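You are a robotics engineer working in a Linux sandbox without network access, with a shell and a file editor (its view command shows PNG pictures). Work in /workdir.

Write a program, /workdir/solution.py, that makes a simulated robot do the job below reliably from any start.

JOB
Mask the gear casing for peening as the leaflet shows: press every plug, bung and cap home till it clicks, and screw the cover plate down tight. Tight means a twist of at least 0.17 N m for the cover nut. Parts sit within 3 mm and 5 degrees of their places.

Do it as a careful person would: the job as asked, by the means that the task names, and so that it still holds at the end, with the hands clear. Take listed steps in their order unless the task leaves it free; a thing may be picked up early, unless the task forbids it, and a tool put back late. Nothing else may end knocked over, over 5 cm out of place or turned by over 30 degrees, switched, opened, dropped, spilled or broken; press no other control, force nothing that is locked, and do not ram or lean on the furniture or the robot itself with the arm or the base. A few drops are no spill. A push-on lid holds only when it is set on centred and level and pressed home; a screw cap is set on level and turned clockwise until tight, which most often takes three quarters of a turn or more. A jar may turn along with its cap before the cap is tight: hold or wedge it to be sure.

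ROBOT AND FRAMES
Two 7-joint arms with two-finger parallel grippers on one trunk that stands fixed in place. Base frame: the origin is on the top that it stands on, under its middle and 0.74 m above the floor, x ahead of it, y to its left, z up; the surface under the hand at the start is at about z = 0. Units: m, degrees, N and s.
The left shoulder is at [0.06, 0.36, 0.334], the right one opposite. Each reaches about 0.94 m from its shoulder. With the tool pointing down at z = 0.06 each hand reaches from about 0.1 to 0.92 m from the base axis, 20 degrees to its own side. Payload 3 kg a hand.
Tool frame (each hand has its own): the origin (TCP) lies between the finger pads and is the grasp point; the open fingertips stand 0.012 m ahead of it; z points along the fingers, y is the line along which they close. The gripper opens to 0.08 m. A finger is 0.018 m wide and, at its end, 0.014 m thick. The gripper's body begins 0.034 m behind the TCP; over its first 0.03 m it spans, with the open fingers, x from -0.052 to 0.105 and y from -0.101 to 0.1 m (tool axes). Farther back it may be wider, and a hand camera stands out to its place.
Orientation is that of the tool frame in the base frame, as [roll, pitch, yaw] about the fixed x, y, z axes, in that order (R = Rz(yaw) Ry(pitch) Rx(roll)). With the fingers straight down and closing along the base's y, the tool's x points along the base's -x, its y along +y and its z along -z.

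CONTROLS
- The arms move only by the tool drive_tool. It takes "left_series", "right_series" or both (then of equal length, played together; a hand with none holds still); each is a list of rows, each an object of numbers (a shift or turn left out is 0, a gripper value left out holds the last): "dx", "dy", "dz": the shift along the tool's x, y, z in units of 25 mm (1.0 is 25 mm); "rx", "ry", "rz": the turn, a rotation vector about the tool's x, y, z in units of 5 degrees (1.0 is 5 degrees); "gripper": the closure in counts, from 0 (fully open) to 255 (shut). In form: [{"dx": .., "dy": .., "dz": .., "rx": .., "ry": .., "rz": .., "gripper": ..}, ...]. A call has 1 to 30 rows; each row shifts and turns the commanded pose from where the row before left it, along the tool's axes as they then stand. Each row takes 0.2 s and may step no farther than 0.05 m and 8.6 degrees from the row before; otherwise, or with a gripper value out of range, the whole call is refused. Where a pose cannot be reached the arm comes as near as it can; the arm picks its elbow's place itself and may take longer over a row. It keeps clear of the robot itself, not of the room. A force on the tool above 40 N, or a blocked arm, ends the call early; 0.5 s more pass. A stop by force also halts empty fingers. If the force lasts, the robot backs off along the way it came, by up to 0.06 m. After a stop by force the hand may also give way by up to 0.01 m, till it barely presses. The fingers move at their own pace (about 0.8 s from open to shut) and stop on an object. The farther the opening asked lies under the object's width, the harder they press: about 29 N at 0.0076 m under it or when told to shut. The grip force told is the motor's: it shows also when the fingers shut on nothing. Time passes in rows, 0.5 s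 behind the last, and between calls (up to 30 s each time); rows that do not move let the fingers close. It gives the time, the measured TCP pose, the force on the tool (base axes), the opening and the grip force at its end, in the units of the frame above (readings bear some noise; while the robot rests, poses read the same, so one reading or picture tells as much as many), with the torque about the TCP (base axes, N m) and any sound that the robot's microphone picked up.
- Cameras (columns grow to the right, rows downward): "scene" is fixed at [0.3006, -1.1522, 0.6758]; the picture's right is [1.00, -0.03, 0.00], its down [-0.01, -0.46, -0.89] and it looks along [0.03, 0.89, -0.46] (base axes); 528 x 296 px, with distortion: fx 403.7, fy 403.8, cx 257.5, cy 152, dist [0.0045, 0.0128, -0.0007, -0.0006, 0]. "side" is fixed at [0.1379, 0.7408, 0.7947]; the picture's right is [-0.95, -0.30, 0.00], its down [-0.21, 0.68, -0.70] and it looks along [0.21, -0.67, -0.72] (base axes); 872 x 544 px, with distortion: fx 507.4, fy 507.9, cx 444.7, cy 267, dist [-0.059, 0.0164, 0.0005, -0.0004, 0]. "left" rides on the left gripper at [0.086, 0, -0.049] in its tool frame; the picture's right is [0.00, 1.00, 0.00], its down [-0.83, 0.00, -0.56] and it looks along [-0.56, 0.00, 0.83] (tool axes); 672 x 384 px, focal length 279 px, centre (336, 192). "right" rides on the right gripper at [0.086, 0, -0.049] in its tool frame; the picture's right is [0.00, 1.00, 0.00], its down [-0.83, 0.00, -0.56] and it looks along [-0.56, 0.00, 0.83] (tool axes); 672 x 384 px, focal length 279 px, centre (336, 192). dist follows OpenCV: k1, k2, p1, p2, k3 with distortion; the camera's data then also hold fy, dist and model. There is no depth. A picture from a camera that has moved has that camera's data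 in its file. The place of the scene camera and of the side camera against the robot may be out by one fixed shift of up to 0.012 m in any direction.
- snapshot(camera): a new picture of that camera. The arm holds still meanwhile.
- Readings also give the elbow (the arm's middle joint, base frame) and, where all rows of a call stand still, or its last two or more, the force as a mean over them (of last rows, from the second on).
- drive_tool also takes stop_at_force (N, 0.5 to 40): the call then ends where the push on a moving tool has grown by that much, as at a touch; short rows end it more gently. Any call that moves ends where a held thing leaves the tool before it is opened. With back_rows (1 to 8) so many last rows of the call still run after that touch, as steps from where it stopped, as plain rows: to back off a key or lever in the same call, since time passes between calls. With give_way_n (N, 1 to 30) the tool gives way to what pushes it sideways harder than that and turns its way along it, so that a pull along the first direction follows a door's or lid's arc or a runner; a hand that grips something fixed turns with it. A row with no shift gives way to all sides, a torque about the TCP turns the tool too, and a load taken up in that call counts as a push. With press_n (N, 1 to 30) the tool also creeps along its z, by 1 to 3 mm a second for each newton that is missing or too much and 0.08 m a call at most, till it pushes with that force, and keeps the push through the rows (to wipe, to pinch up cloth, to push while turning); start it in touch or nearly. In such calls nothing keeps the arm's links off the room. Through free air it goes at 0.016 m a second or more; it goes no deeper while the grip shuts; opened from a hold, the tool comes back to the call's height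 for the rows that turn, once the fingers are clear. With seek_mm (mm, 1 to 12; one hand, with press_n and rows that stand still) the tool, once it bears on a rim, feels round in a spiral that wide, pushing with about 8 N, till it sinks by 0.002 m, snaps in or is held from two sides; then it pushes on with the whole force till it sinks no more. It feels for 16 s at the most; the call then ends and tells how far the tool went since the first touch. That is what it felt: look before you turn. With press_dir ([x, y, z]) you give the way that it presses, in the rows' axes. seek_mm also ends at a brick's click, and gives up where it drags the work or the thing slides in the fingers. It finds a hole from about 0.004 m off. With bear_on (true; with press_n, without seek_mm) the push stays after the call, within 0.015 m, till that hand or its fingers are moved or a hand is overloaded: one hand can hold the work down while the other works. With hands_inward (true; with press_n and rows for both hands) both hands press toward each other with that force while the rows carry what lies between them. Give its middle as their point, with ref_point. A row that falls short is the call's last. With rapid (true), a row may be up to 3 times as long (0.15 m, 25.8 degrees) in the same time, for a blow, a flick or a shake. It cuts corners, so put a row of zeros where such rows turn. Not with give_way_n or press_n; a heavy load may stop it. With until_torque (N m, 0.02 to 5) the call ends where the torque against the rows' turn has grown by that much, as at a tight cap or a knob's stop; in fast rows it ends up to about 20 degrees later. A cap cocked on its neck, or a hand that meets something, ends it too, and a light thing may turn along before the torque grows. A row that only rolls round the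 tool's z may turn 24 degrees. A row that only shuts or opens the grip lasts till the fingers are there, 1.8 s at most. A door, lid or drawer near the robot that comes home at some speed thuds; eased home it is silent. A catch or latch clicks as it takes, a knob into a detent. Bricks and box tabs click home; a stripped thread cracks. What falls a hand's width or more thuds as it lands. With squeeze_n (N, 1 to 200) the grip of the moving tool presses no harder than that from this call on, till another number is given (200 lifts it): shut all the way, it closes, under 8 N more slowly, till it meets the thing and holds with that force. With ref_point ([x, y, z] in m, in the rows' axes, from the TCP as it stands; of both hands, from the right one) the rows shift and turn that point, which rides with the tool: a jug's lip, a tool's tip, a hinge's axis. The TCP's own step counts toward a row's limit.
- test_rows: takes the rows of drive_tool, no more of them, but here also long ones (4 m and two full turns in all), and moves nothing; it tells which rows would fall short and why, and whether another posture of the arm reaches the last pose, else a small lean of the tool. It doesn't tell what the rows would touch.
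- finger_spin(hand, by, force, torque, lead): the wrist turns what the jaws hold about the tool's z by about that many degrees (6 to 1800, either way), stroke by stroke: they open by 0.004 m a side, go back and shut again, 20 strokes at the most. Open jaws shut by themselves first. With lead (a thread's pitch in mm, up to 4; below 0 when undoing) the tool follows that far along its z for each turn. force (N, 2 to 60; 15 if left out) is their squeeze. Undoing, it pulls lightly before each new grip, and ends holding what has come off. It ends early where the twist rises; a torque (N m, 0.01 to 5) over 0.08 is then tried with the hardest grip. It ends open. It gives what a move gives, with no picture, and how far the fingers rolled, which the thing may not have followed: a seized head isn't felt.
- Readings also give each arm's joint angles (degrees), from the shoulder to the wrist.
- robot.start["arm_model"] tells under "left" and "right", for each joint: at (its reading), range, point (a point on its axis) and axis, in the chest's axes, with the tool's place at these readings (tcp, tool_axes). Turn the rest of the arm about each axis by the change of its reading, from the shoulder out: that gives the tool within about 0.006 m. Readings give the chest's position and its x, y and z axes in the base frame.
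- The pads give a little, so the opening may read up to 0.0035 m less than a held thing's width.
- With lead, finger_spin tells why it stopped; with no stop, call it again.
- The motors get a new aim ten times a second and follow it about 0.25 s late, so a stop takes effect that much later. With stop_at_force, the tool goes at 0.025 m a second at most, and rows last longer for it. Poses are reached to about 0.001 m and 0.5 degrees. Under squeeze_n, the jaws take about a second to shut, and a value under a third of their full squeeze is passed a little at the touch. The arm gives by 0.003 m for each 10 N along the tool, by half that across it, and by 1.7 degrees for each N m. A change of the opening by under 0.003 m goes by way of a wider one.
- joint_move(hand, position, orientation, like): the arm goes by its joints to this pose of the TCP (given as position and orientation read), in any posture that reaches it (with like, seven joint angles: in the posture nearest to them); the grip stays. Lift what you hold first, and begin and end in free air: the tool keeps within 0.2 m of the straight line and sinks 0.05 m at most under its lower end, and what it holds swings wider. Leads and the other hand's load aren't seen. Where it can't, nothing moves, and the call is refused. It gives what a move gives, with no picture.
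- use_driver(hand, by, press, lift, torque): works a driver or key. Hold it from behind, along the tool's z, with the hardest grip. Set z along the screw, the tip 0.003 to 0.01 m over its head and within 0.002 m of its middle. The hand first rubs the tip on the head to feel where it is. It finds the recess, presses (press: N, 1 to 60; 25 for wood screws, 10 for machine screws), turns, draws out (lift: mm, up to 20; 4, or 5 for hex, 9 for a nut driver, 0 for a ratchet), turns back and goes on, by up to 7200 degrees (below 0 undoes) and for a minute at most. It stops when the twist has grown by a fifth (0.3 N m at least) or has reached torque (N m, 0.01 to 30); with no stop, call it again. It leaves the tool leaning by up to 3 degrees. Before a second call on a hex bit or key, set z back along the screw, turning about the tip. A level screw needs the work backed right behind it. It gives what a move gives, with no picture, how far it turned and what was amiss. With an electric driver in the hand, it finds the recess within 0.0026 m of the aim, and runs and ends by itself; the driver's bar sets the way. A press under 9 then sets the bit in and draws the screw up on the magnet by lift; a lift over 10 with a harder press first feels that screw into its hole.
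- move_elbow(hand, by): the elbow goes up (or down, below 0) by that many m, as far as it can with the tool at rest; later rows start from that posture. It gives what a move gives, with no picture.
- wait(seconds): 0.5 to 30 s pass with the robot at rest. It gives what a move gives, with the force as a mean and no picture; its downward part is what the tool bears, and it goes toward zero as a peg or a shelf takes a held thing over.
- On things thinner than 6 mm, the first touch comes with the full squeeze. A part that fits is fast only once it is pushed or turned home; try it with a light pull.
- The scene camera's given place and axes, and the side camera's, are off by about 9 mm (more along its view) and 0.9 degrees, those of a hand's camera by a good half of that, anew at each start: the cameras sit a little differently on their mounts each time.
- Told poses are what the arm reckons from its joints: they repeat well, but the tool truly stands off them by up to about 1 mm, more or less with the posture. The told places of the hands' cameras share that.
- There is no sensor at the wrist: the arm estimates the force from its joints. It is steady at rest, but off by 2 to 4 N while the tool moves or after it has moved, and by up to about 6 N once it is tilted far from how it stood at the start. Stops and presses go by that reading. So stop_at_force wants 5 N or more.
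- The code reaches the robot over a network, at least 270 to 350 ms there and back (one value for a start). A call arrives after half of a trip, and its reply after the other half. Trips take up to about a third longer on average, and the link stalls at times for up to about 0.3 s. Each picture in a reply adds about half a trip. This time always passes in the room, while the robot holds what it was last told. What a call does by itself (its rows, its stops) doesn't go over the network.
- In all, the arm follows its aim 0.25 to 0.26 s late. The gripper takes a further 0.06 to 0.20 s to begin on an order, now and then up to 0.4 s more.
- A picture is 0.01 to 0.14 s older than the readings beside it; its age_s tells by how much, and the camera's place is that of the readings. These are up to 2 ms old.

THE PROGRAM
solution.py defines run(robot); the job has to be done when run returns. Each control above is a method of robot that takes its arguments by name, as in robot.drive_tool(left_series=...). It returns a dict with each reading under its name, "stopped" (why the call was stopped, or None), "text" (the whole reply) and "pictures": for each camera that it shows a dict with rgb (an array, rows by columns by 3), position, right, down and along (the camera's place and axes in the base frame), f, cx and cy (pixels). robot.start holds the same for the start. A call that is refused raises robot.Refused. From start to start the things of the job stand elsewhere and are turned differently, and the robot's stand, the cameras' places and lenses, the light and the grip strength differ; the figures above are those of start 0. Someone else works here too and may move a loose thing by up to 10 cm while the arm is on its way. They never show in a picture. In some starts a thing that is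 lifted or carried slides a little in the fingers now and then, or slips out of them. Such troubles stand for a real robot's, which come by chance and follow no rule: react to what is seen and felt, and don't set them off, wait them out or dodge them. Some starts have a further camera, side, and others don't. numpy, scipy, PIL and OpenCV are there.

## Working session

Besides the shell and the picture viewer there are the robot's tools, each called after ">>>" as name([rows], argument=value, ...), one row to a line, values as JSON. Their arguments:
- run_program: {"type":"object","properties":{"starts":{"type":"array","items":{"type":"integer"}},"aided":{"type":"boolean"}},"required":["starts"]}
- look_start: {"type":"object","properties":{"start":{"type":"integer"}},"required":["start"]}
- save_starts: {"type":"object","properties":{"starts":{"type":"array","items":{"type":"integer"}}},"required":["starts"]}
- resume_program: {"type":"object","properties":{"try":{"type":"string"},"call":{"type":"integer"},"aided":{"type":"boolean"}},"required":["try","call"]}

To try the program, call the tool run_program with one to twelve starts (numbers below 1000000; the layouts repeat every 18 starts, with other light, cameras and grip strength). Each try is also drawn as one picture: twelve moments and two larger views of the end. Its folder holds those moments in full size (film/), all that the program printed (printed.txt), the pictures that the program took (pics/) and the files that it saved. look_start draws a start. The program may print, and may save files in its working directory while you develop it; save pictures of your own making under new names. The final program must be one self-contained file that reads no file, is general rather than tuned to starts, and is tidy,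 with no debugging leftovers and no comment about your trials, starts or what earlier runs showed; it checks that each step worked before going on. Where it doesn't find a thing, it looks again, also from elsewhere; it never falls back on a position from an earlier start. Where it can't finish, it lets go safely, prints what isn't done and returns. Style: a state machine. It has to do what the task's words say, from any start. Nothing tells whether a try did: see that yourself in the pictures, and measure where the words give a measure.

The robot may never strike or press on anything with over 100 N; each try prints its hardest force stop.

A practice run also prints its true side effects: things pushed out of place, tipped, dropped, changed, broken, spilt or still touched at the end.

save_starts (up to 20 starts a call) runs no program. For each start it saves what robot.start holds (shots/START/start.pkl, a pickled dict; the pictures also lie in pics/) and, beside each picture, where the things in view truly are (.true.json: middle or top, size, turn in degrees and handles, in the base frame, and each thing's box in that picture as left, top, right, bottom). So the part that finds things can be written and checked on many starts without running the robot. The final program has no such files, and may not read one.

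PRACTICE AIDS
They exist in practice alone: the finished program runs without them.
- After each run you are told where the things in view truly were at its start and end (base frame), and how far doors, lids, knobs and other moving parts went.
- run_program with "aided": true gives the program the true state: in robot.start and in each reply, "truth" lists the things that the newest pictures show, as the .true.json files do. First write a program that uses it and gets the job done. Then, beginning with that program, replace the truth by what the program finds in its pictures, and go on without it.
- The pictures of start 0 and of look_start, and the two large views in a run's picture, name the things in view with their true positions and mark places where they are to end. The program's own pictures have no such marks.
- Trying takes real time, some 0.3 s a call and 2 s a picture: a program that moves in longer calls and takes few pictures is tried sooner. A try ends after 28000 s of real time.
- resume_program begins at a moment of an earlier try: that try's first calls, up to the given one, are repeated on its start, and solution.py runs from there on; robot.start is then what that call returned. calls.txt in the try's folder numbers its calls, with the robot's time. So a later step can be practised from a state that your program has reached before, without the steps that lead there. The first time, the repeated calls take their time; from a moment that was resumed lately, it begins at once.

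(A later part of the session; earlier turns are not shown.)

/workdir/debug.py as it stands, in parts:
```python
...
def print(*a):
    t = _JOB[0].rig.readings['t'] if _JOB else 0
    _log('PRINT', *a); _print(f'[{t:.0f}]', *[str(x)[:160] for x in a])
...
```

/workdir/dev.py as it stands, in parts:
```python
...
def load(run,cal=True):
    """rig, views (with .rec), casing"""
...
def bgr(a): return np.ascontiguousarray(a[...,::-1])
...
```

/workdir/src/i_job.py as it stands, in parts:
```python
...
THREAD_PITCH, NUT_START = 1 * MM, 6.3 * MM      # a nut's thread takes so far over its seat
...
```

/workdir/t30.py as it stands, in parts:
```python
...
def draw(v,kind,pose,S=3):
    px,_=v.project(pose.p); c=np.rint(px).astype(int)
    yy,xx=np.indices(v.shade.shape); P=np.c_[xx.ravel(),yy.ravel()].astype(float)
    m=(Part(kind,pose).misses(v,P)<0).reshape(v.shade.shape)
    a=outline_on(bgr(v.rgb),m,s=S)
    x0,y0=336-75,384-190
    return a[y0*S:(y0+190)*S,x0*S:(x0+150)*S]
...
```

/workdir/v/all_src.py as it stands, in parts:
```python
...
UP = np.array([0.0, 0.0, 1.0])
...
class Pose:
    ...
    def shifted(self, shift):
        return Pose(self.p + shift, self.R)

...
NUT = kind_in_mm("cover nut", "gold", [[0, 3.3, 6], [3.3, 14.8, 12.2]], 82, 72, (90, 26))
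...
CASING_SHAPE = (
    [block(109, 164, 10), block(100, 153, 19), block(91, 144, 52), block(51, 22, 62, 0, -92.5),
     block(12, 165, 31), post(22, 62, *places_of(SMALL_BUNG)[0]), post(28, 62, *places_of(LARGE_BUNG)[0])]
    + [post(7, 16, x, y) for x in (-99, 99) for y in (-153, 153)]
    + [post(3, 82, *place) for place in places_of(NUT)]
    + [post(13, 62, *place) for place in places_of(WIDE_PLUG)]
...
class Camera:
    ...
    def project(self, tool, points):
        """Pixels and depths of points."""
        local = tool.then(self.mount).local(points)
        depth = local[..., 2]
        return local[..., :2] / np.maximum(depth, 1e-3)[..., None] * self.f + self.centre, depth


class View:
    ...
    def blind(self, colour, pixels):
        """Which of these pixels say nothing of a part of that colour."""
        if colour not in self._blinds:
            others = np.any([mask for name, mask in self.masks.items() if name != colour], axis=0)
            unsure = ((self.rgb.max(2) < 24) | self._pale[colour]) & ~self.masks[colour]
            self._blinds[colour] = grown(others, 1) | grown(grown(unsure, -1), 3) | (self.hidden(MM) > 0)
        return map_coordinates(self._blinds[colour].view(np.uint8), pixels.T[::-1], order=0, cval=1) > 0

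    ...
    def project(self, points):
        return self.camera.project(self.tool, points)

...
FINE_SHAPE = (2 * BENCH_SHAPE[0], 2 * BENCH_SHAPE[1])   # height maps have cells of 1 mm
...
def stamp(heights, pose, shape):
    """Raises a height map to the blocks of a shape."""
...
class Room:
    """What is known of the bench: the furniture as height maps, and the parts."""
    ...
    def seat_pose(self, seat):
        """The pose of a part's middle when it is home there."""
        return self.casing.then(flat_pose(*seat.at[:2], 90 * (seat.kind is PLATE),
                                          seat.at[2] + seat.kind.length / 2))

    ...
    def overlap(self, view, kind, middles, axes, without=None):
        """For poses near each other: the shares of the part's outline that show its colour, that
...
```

```bash
cd /workdir; cat src/d_camera.py
```

```text
# ---------------------------------------------------------------- cameras

BENCH = np.array([[0.0, -0.80], [0.80, 0.95]])   # corners of the area that is searched
MAT_COLOUR = np.array([0.70, 1.0, 0.94])
# Hue from and to, and least saturation, once the picture is balanced on the mat.
COLOURS = {"red": (-15, 15, 0.45), "orange": (15, 31, 0.48), "gold": (31, 84, 0.40),
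           "green": (95, 143, 0.36), "blue": (200, 240, 0.48)}
CELL = 2 * MM
BENCH_SHAPE = tuple(np.round((BENCH[1] - BENCH[0]) / CELL).astype(int))


def cell_to_xy(cell):
    return BENCH[0] + np.asarray(cell) * CELL


def within(point, radius):
    """The bench's cells that lie so near to a point."""
    rows, columns = np.ogrid[:BENCH_SHAPE[0], :BENCH_SHAPE[1]]
    row, column = (point[:2] - BENCH[0]) / CELL
    return np.hypot(rows - row, columns - column) * CELL < radius


def grown(mask, pixels):
    """A mask widened by so many pixels, or narrowed by a number below 0."""
    disc = cv2.getStructuringElement(cv2.MORPH_ELLIPSE, (2 * abs(pixels) + 1,) * 2)
    return (cv2.dilate if pixels > 0 else cv2.erode)(mask.astype(np.uint8), disc) > 0


def mean_near(image, weight, blur):
    """The weighted mean of an image round each pixel."""
    weight = weight.astype(np.float32).reshape(weight.shape + (1,) * (image.ndim - 2))
    total = cv2.GaussianBlur(weight, (0, 0), blur).reshape(weight.shape)
    return cv2.GaussianBlur(image * weight, (0, 0), blur) / (total + 1e-6)


def without_specks(mask):
    """The mask with its small holes filled."""
    _, labels, stats, _ = cv2.connectedComponentsWithStats((~mask).astype(np.uint8), connectivity=4)
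    return mask | (stats[:, cv2.CC_STAT_AREA] < 1200)[labels]


def with_glare(mask, rgb):
    """The mask with those burnt-out patches that it borders for a good part."""
    count, labels, stats, _ = cv2.connectedComponentsWithStats(grown(rgb.min(2) > 190, 1).view(np.uint8))
    around = cv2.dilate(labels.astype(np.float32), np.ones((3, 3), np.uint8)).astype(int) * (labels == 0)
    share = np.bincount(around[mask], minlength=count) / np.maximum(np.bincount(around.ravel(), minlength=count), 1)
    return mask | ((share > 0.25) & (stats[:, cv2.CC_STAT_AREA] < 5000))[labels] & (labels > 0)


def axes_of(picture):
    return Rotation.from_matrix(np.array([picture["right"], picture["down"], picture["along"]]).T).as_matrix()


class Camera:
    """A hand camera; its mount in the tool frame is the told one until it is calibrated."""

    def __init__(self, hand, picture, tool):
        self.hand = hand
        self.told = self.mount = tool.inverse().then(Pose(np.array(picture["position"]), axes_of(picture)))
        self.f = picture["f"]
        self.balance = np.ones(3)
        self.centre = np.array([picture["cx"], picture["cy"]]) - 0.5

    def project(self, tool, points):
        """Pixels and depths of points."""
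        local = tool.then(self.mount).local(points)
        depth = local[..., 2]
        return local[..., :2] / np.maximum(depth, 1e-3)[..., None] * self.f + self.centre, depth


class View:
    """A picture of a hand camera, with the hand's pose and opening and the balls that fill the robot."""

    def __init__(self, camera, tool, opening, rgb, robot):
        self.camera, self.tool, self.opening, self.rgb, self.robot = camera, tool, opening, rgb, robot
        self.shade = np.log(cv2.GaussianBlur(rgb.mean(2, dtype=np.float32), (0, 0), 0.6) + 25)
        self.mat, self.masks, self._pale = self._segment()
        self._covers, self._blinds, self._clear = {}, {}, (None, None)

    @property
    def clear(self):
        """A mask of where the robot is well out of the way."""
        if self._clear[0] is not self.camera.mount:
            self._clear = self.camera.mount, 1 - self.hidden(3 * MM)
        return self._clear[1]

    @cached_property
    def plate_shade(self):
        """Shades in which the mat counts as bright, so that the plate is dark on every ground."""
        red, green, _ = cv2.split(cv2.GaussianBlur(self.rgb * np.float32(self.camera.balance), (0, 0), 0.7))
        return np.log(green + 2.5 * np.maximum(green - red, 0) + 25)

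    def black(self):
        """A mask of what is colourless and darker than the mat."""
        green = cv2.GaussianBlur(self.rgb[..., 1], (0, 0), 1.0)
        level = np.median(green[self.mat]) if self.mat.mean() > 0.02 else 100
        return (green < 0.92 * level) & ~self.mat & ~np.any(list(self.masks.values()), axis=0)

    def _segment(self):
        """Masks of the mat, of each colour of part, and of where that colour is too pale to be sure of."""
        rgb = cv2.GaussianBlur(self.rgb.astype(np.float32), (0, 0), 0.6)
        red, green, blue = cv2.split(rgb)
        teal = (green > 1.2 * red) & (blue > 1.05 * red) & (green > 0.9 * blue) & (green > 40)
        if teal.mean() > 0.08:
            self.camera.balance = MAT_COLOUR / np.median(rgb[teal] / green[teal, None], axis=0)
        rgb *= self.camera.balance.astype(np.float32)
        hue, saturation, value = cv2.split(cv2.cvtColor(rgb / 255, cv2.COLOR_RGB2HSV))
        hue = (hue + 30) % 360 - 30
        hue[(self.rgb[..., 0] > 250) & (hue > 31) & (hue < 36)] = 30     # glare shifts orange
        saturation[(green > 230) & (hue > 45) & (saturation > 0.22)] = 1  # and pales brass
        masks, pale = ({name: (hue >= low) & (hue < high) & (saturation > least * share) & (value * saturation > chroma)
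                        for name, (low, high, least) in COLOURS.items()} for share, chroma in ((1, 0.06), (0.55, 0.03)))
        for name in ("orange", "gold"):                 # these also form fringes round other parts
            masks[name] &= grown(grown(masks[name], -1), 2)
        masks["gold"] = without_specks(with_glare(masks["gold"], self.rgb))
        return (abs(hue - 168) < 22) & (saturation > 0.15) & (value > 0.08), masks, pale

    def cover(self, colour):
        """How much of each pixel the colour covers, and the points of its outline."""
        if colour not in self._covers:
            mask, rgb = self.masks[colour], self.rgb.astype(np.float32)
            core, near = grown(mask, -1), grown(mask, 2)
            rgb -= 0.7 * rgb.mean(2, keepdims=True)
            back = mean_near(rgb, ~near + 1e-3 * ~mask, 2.0)
            step = mean_near(rgb, core + 0.05 * mask, 1.0) - back
            share = ((rgb - back) * step).sum(2) / ((step ** 2).sum(2) + 1e-3)
            share = np.where(core, 1, np.clip(share, 0, 1) * near).astype(np.float32)
            points = []
            for way, (a, b) in zip(np.eye(2), ((share[:, :-1], share[:, 1:]), (share[:-1], share[1:]))):
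                at = np.nonzero((a > 0.5) != (b > 0.5))
                points.append(np.c_[at[::-1]] + np.outer((0.5 - a[at]) / (b[at] - a[at]), way))
            self._covers[colour] = share.astype(np.float16), np.vstack(points)
        return self._covers[colour]

    def blind(self, colour, pixels):
        """Which of these pixels say nothing of a part of that colour."""
        if colour not in self._blinds:
            others = np.any([mask for name, mask in self.masks.items() if name != colour], axis=0)
            unsure = ((self.rgb.max(2) < 24) | self._pale[colour]) & ~self.masks[colour]
            self._blinds[colour] = grown(others, 1) | grown(grown(unsure, -1), 3) | (self.hidden(MM) > 0)
        return map_coordinates(self._blinds[colour].view(np.uint8), pixels.T[::-1], order=0, cval=1) > 0

    @property
    def pose(self):
        return self.tool.then(self.camera.mount)

    def project(self, points):
        return self.camera.project(self.tool, points)

    def rays(self, pixels):
        flat = (np.asarray(pixels) - self.camera.centre) / self.camera.f
        return unit(np.concatenate([flat, np.ones(flat.shape[:-1] + (1,))], -1) @ self.pose.R.T)

    def hidden(self, spare):
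        """A mask of where the hand's own fingers and the rest of the robot show."""
        outlines = [self.tool.place([[x * (half + spare), side * (self.opening / 2 + y), z + spare]
                                     for z, half, inner, outer in piece
                                     for x in (-1, 1) for y in (inner - spare, outer + spare)])
                    for side in (-1, 1) for piece in zip(FINGER_SHAPE, FINGER_SHAPE[1:])]
        circle = turn(2, np.arange(0, 360, 30))[:, :2, 0]
        outlines += [ball[:3] + ball[3] * circle @ across(unit(ball[:3] - self.pose.p)) for ball in self.robot]
        mask = np.zeros(self.shade.shape, np.uint8)
        for pixels, depth in map(self.project, outlines):
            if depth.min() > 0.01:
                cv2.fillConvexPoly(mask, cv2.convexHull(np.round(pixels).astype(np.int32)), 1)
        return mask

    def hollow(self, point, reach):
        """The darkest hole in the gold within reach of a point: how dark it is, and its pixel."""
        pixel, depth = self.project(point)
        scale = self.camera.f / max(depth, 0.02)
        size, half = 2 * int(4.8 * MM * scale) + 3, int(reach * scale) + 1
        window = (2 * (half + size) + 1,) * 2
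        gold, shade = (cv2.getRectSubPix(image.astype(np.float32), window, np.rint(pixel).tolist())
                       for image in (self.masks["gold"], self.shade))
        shade = cv2.GaussianBlur(shade, (0, 0), 0.5 * MM * scale) * gold
        dark = cv2.morphologyEx(shade, cv2.MORPH_BLACKHAT, cv2.getStructuringElement(cv2.MORPH_ELLIPSE, (size, size)))
        dark *= gold
        offsets = np.moveaxis(np.indices(window)[::-1], 0, -1) - half - size
        peak = np.unravel_index((dark * (np.linalg.norm(offsets, axis=2) <= half)).argmax(), window)
        _, labels = cv2.connectedComponents((dark >= dark[peak] / 2).view(np.uint8))
        return dark[peak], np.rint(pixel) + offsets[labels == labels[peak]].mean(0)

    def from_above(self, image, z, outside=0.0):
        """An image of this view's size, redrawn on the bench's cells at that height."""
        cam, pose = self.camera, self.pose
        lens = np.array([[cam.f, 0, cam.centre[0]], [0, cam.f, cam.centre[1]], [0, 0, 1]])
        cells = np.c_[[0, CELL, 0], [CELL, 0, 0], np.r_[BENCH[0], z] - pose.p]
        warp = lens @ pose.R.T @ cells
        plan = cv2.warpPerspective(np.asarray(image, np.float32), warp, BENCH_SHAPE[::-1],
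                                   flags=cv2.INTER_LINEAR | cv2.WARP_INVERSE_MAP, borderValue=outside)
        rows, columns = np.ogrid[:BENCH_SHAPE[0], :BENCH_SHAPE[1]]
        plan[warp[2, 0] * columns + warp[2, 1] * rows + warp[2, 2] < 0.02] = outside
        return plan

    def shows(self, points):
        """Which points lie in the picture, clear of the robot."""
        pixels, depth = self.project(points)
        return (map_coordinates(self.clear, pixels.T[::-1], order=0) > 0) & (depth > 0.02)

    def edges(self, points, ways, reach, shade):
        """Where the shade turns from dark to bright near these points, going along their ways.

        Gives which points have such an edge, its pixels and its normals.
        """
        pixels, _ = self.project(points)
        tangent = unit(self.project(points + np.cross(UP, ways) * 0.1 * MM)[0] - pixels + 1e-9)
        normal = tangent[:, ::-1] * [-1, 1]
        normal *= np.sign(((self.project(points + ways * MM)[0] - pixels) * normal).sum(1))[:, None]
        steps = np.arange(-reach, reach + 0.01, 0.25)
        line = pixels[:, None] + normal[:, None] * steps[:, None]
        rise = np.gradient(map_coordinates(shade, line.T[::-1], order=1, mode="nearest").T, axis=1)
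        best = rise.argmax(1)
        found = self.shows(points) & (best > 0) & (best < len(steps) - 1) & (rise.max(1) > 0.015)
        return found, line[np.arange(len(best)), best][found], normal[found]


# ------------------------------------------ finding the casing, calibration

def open_edges(seats):
    """Edge points of all openings that are still open, and their ways outward."""
    outlines = [seat.outline() for seat in seats if not seat.filled]
    return tuple(np.vstack(column) for column in zip(*outlines, np.zeros((2, 0, 3))))


def contrast_pattern(points, ways, inside=2 * MM, outside=3 * MM):
    """Points on both sides of an outline, and weights that answer to a dark inside."""
    return (np.vstack([points - ways * inside, points + ways * outside]),
            np.repeat([-1.0, 1.0], len(points)) / len(points))


def search(maps, pattern, yaws, allowed=np.ones(BENCH_SHAPE, bool)):
    """The pose on the bench at which a pattern answers best in one of the maps, and how well."""
    points, weights = pattern
    half = int(np.linalg.norm(points[:, :2], axis=1).max() / CELL) + 2
    column, row, width, height = cv2.boundingRect(allowed.view(np.uint8))
    corner = np.maximum([row - half, column - half], 0)
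    window = np.s_[corner[0]:row + height + half, corner[1]:column + width + half]
    best, found = -np.inf, None
    for yaw in yaws:
        kernel = np.zeros((2 * half + 1,) * 2, np.float32)
        cells = np.round(points @ turn(2, yaw).T / CELL).astype(int) + half
        np.add.at(kernel, (cells[:, 0], cells[:, 1]), weights)
        for plan in maps:
            scores = cv2.filter2D(plan[window], -1, kernel, borderType=cv2.BORDER_CONSTANT) * allowed[window]
            cell = np.unravel_index(scores.argmax(), scores.shape)
            if scores[cell] > best:
                best, found = float(scores[cell]), flat_pose(*cell_to_xy(corner + cell), yaw)
    return found, best


def shade_map(view, z=HOLE_EDGE_Z, shade=None):
    """The view's shades on the bench's cells at that height; what it doesn't show is left even."""
    shown = view.from_above(view.clear, z)
    shade = view.from_above(view.shade if shade is None else shade, z)
    return np.clip(shade - mean_near(shade, shown, 8), -0.4, 0.4) * (shown > 0.99)


def seeming_casing(view, seats, near, turns=(0,)):
    """Where the casing seems to be for a camera that isn't calibrated, and how well it fits there."""
    pattern, options = contrast_pattern(*open_edges(seats)), []
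    for rise in np.arange(-28, 29, 7) * MM:
        pose, score = search([shade_map(view, HOLE_EDGE_Z + rise)], pattern,
                             heading(near.R[:, 0]) + np.array(turns), within(near.p, 0.05))
        options.append((pose.shifted(UP * rise), score))
    return max(options, key=lambda option: option[1])


def find_casing(views, seats):
    """The casing's rough pose, or None. Its large openings give the guesses, and all of them the proof."""
    large = [seat for seat in seats if seat.kind is PLATE or seat.hole > 10 * MM]
    pattern = contrast_pattern(*open_edges(large), 6 * MM, 6 * MM)
    guesses = sorted(((*search([shade_map(view)], pattern, range(-180, 180, 6)), view) for view in views),
                     key=lambda guess: -guess[1])
    pose, score = max((seeming_casing(view, seats, pose, range(-6, 7, 2)) for pose, _, view in guesses[:4]),
                      key=lambda option: option[1])
    return pose.shifted(-UP * pose.p[2]) if score > 0.22 else None


def casing_shift(view, seats, casing):
    """By how much the casing seems shifted in a close view; that takes up the arm's own error there."""
    points, ways = open_edges(seats)
    points, ways = casing.place(points), ways @ casing.R.T
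    covered = grown(np.any(list(view.masks.values()), axis=0), 3).view(np.uint8)
    steep = unit(view.pose.p - points)[:, 2] > 0.62
    chosen = steep & (map_coordinates(covered, view.project(points)[0].T[::-1], order=0) == 0)
    points, ways, shift = points[chosen], ways[chosen], np.zeros(3)
    for reach in (5, 3, 2) if len(points) else ():
        found, pixels, normal = view.edges(points + shift, ways, reach, view.shade)

        def misfit(values):
            moved, _ = view.project(points[found] + np.r_[values, 0] * MM)
            return np.r_[((moved - pixels) * normal).sum(1), values]

        shift[:2] = least_squares(misfit, shift[:2] / MM, loss="cauchy", f_scale=0.7).x * MM
    return shift


def calibrate(views, seats, casing):
    """Fits the cameras' mounts and the casing's pose to the edges of its openings.

    Gives the pose and the median misfit in pixels.
    """
    cameras = list({view.camera.hand: view.camera for view in views}.values())
    points, ways = open_edges(seats)
    guesses = {}
    for view in views:
        guess, score = seeming_casing(view, seats, casing)
        if score > 0.15:
            guesses[view] = guess

    def apply(values):
        for camera, change in zip(cameras, values[3:].reshape(-1, 6)):
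            camera.mount = camera.told.then(
                Pose(change[:3] * MM, from_rotvec(np.radians(change[3:] / 10))))
        return flat_pose(values[0] * MM, values[1] * MM, values[2])

    def misfit(values, seen):
        placed = apply(values).place(points)
        return np.concatenate([((view.project(placed[found])[0] - pixels) * normal).sum(1)
                               for view, (found, pixels, normal) in seen.items()] + [values[3:] * 0.1])

    values = np.r_[casing.p[:2] / MM, heading(casing.R[:, 0]), np.zeros(6 * len(cameras))]
    for reach in (5, 4, 3, 2, 2):
        seen = {view: view.edges(guess.place(points), ways @ guess.R.T, reach, view.shade)
                for view, guess in guesses.items()}
        fit = least_squares(misfit, values, args=(seen,), loss="soft_l1", f_scale=0.5, max_nfev=30)
        values = fit.x
        guesses = dict.fromkeys(guesses, apply(values))
    return apply(values), float(np.median(abs(fit.fun)))
```

```bash
cd /workdir; cat t30.py | head -40; cat > t41.py <<'E'
from t30 import *
rig,V,casing=load('025_start51')
I=[j for j,r in enumerate(V.recs) if r['state']=='release' and r['part']=='cover nut']
print(I)
room=Room(); room.casing=casing; room.ground=np.zeros(FINE_SHAPE,np.float32); stamp(room.ground,casing,CASING_SHAPE); room.floor=cv2.morphologyEx(room.ground, cv2.MORPH_OPEN, np.ones((27, 27), np.uint8))
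v=V[I[0]]
pose=room.seat_pose(room.seats[2]).shifted(UP*NUT_START); print(pose.p)
print(room.overlap(v,NUT,pose.p[None],pose.R[None,:,2]))
cv2.imwrite('v/a.png',np.hstack([cv2.resize(bgr(v.rgb),None,fx=1.5,fy=1.5)]))
cv2.imwrite('v/b.png',draw(v,NUT,pose,4))
E
python3 t41.py
```

```text
from dev import *
def draw(v,kind,pose,S=3):
    px,_=v.project(pose.p); c=np.rint(px).astype(int)
    yy,xx=np.indices(v.shade.shape); P=np.c_[xx.ravel(),yy.ravel()].astype(float)
    m=(Part(kind,pose).misses(v,P)<0).reshape(v.shade.shape)
    a=outline_on(bgr(v.rgb),m,s=S)
    x0,y0=336-75,384-190
    return a[y0*S:(y0+190)*S,x0*S:(x0+150)*S]
if __name__=='__main__':
    ims=[]
    for s,ns in ((18,(240,244,268,272)),):
        rig,V,casing=load(f'019_start{s}')
        for n in ns:
            i=[r['n'] for r in V.recs].index(n); v=V[i]; k,p,R=v.rec['held']
            ims.append(draw(v,KIND[k],v.tool.then(Pose(p,R))))
    cv2.imwrite('v/a.png',np.hstack(ims))
[23, 55]
[ 0.37 -0.02  0.09]
[[0.48]
 [0.31]
 [0.05]]
```

View /workdir/v/a.png

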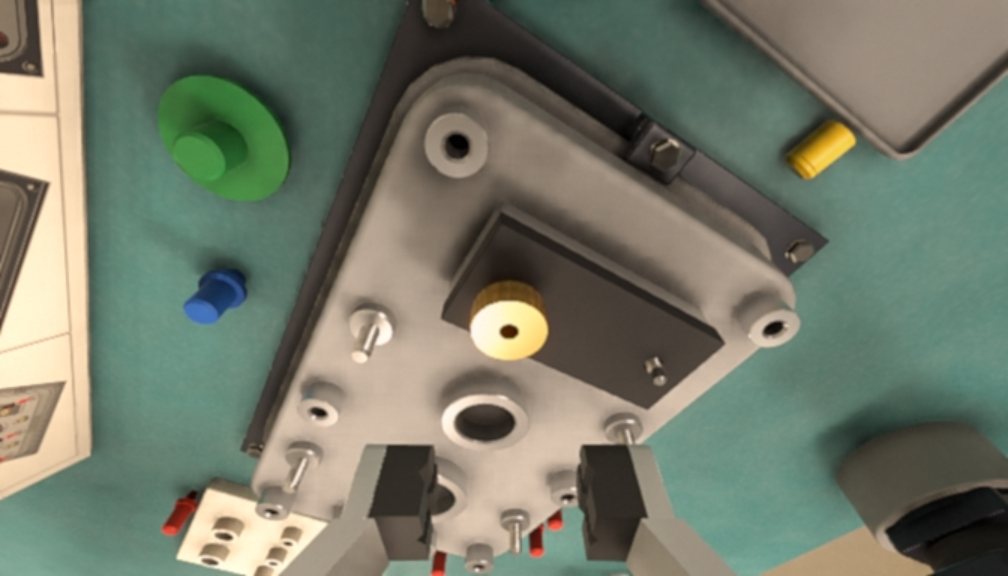

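View /workdir/v/b.png

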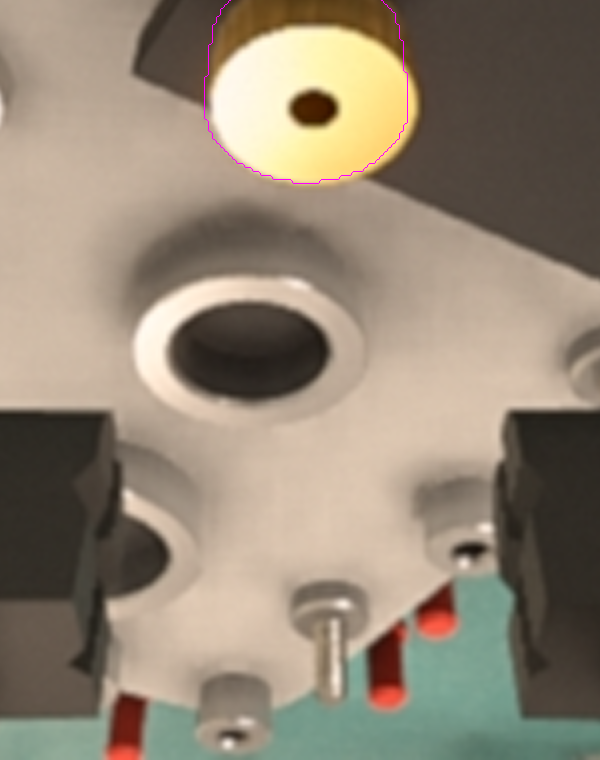

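```bash
cd /workdir; cat >> t41.py <<'E'
px=np.rint(v.project(pose.p)[0]).astype(int); w=np.s_[px[1]-45:px[1]+45,px[0]-45:px[0]+45]
yy,xx=np.indices(v.shade.shape); P=np.c_[xx.ravel(),yy.ravel()].astype(float)
bl=v.blind('gold',P).reshape(v.shade.shape)
ims=[bgr(v.rgb)[w]]+[np.repeat(m[w][...,None],3,2).astype(np.uint8)*255 for m in (v.masks['gold'],v._pale['gold'],bl,v.rgb.min(2)>190,v.rgb[...,0]>250)]
cv2.imwrite('v/a.png',cv2.resize(np.hstack(ims),None,fx=3,fy=3,interpolation=cv2.INTER_NEAREST))
print(v.rgb[px[1]+6,px[0]-30:px[0]+30:3].tolist(), v.camera.balance)
E
python3 t41.py
```

```text
[23, 55]
[ 0.37 -0.02  0.09]
[[0.48]
 [0.31]
 [0.05]]
[[91, 73, 61], [98, 77, 60], [183, 158, 133], [255, 249, 236], [255, 248, 234], [254, 247, 229], [255, 248, 223], [255, 248, 217], [255, 248, 213], [227, 212, 172], [117, 88, 51], [86, 57, 23], [175, 157, 103], [255, 243, 167], [255, 239, 157], [254, 234, 149], [255, 231, 142], [255, 226, 135], [255, 223, 131], [216, 182, 110]] [0.93 1.   1.06]
```

View /workdir/v/a.png

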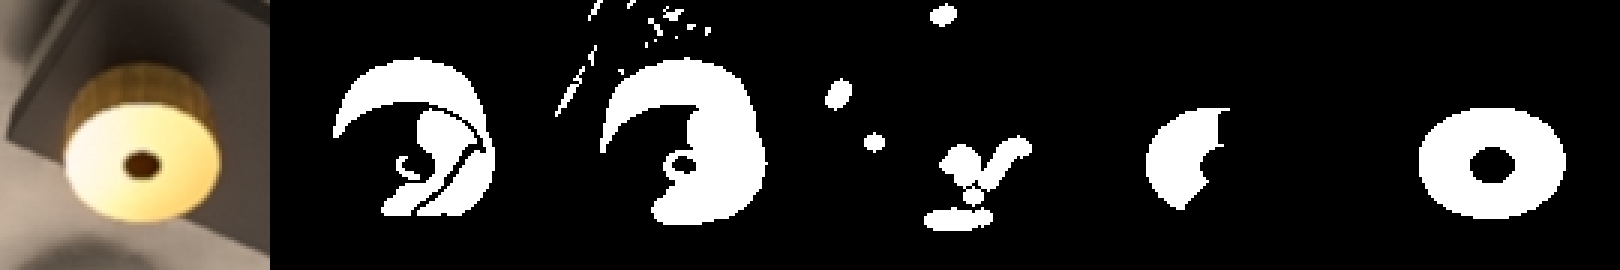

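```bash
cd /workdir; grep -n "409\.\|410\.\|411\." runs/025_start52/log.txt | grep -i "plan" | head; grep -n "PRINT" runs/025_start*/log.txt | grep -v start51 | cut -c1-150
```

```text
744:  plan right stud cap [506.4   2.3  10.9] t0 -> [410.5 192.1  67. ] cost 2.8 1.1 1.0 th0 o0.0 z13.6 w10 cpu 0.6
749:  plan right stud cap [506.5   2.3  11. ] t0 -> [410.5 192.1  67. ] cost 2.5 0.6 1.0 th0 o1.5 z13.6 w14 cpu 0.4
779:  plan right stud cap [182.7   9.7  10.9] t1 -> [410.5  82.3  67. ] cost 4.0 2.2 1.0 th0 o0.0 z15.1 w18 cpu 1.1
784:  plan right stud cap [182.7   9.7  10.8] t0 -> [410.5  82.3  67. ] cost 4.1 2.3 1.0 th0 o0.0 z13.6 w18 cpu 0.6
runs/025_start42/log.txt:63:PRINT The cover plate doesn't lie as planned.
runs/025_start42/log.txt:939:PRINT The casing is masked.
runs/025_start43/log.txt:82:PRINT The cover plate has left the fingers.
runs/025_start43/log.txt:972:PRINT The casing is masked.
runs/025_start44/log.txt:296:PRINT The small bung doesn't lie as planned.
runs/025_start44/log.txt:840:PRINT The casing is masked.
runs/025_start45/log.txt:61:PRINT The cover plate doesn't lie as planned.
runs/025_start45/log.txt:913:PRINT The casing is masked.
runs/025_start46/log.txt:395:PRINT The wide plug doesn't lie as planned.
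runs/025_start46/log.txt:429:PRINT The fingers didn't get the wide plug.
runs/025_start46/log.txt:995:PRINT The casing is masked.
runs/025_start47/log.txt:303:PRINT The small bung doesn't lie as planned.
runs/025_start47/log.txt:978:PRINT The casing is masked.
runs/025_start48/log.txt:491:PRINT The stud cap doesn't lie as planned.
runs/025_start48/log.txt:909:PRINT The casing is masked.
runs/025_start49/log.txt:168:PRINT The cover nut doesn't lie as planned.
runs/025_start49/log.txt:935:PRINT The casing is masked.
runs/025_start50/log.txt:293:PRINT The small bung doesn't lie as planned.
runs/025_start50/log.txt:889:PRINT The casing is masked.
runs/025_start52/log.txt:62:PRINT The cover plate doesn't lie as planned.
runs/025_start52/log.txt:1099:PRINT The casing is masked.
runs/025_start59/log.txt:113:PRINT The cover nut has left the fingers.
runs/025_start59/log.txt:319:PRINT The cover nut has left the fingers.
runs/025_start59/log.txt:1157:PRINT The casing is masked.
```

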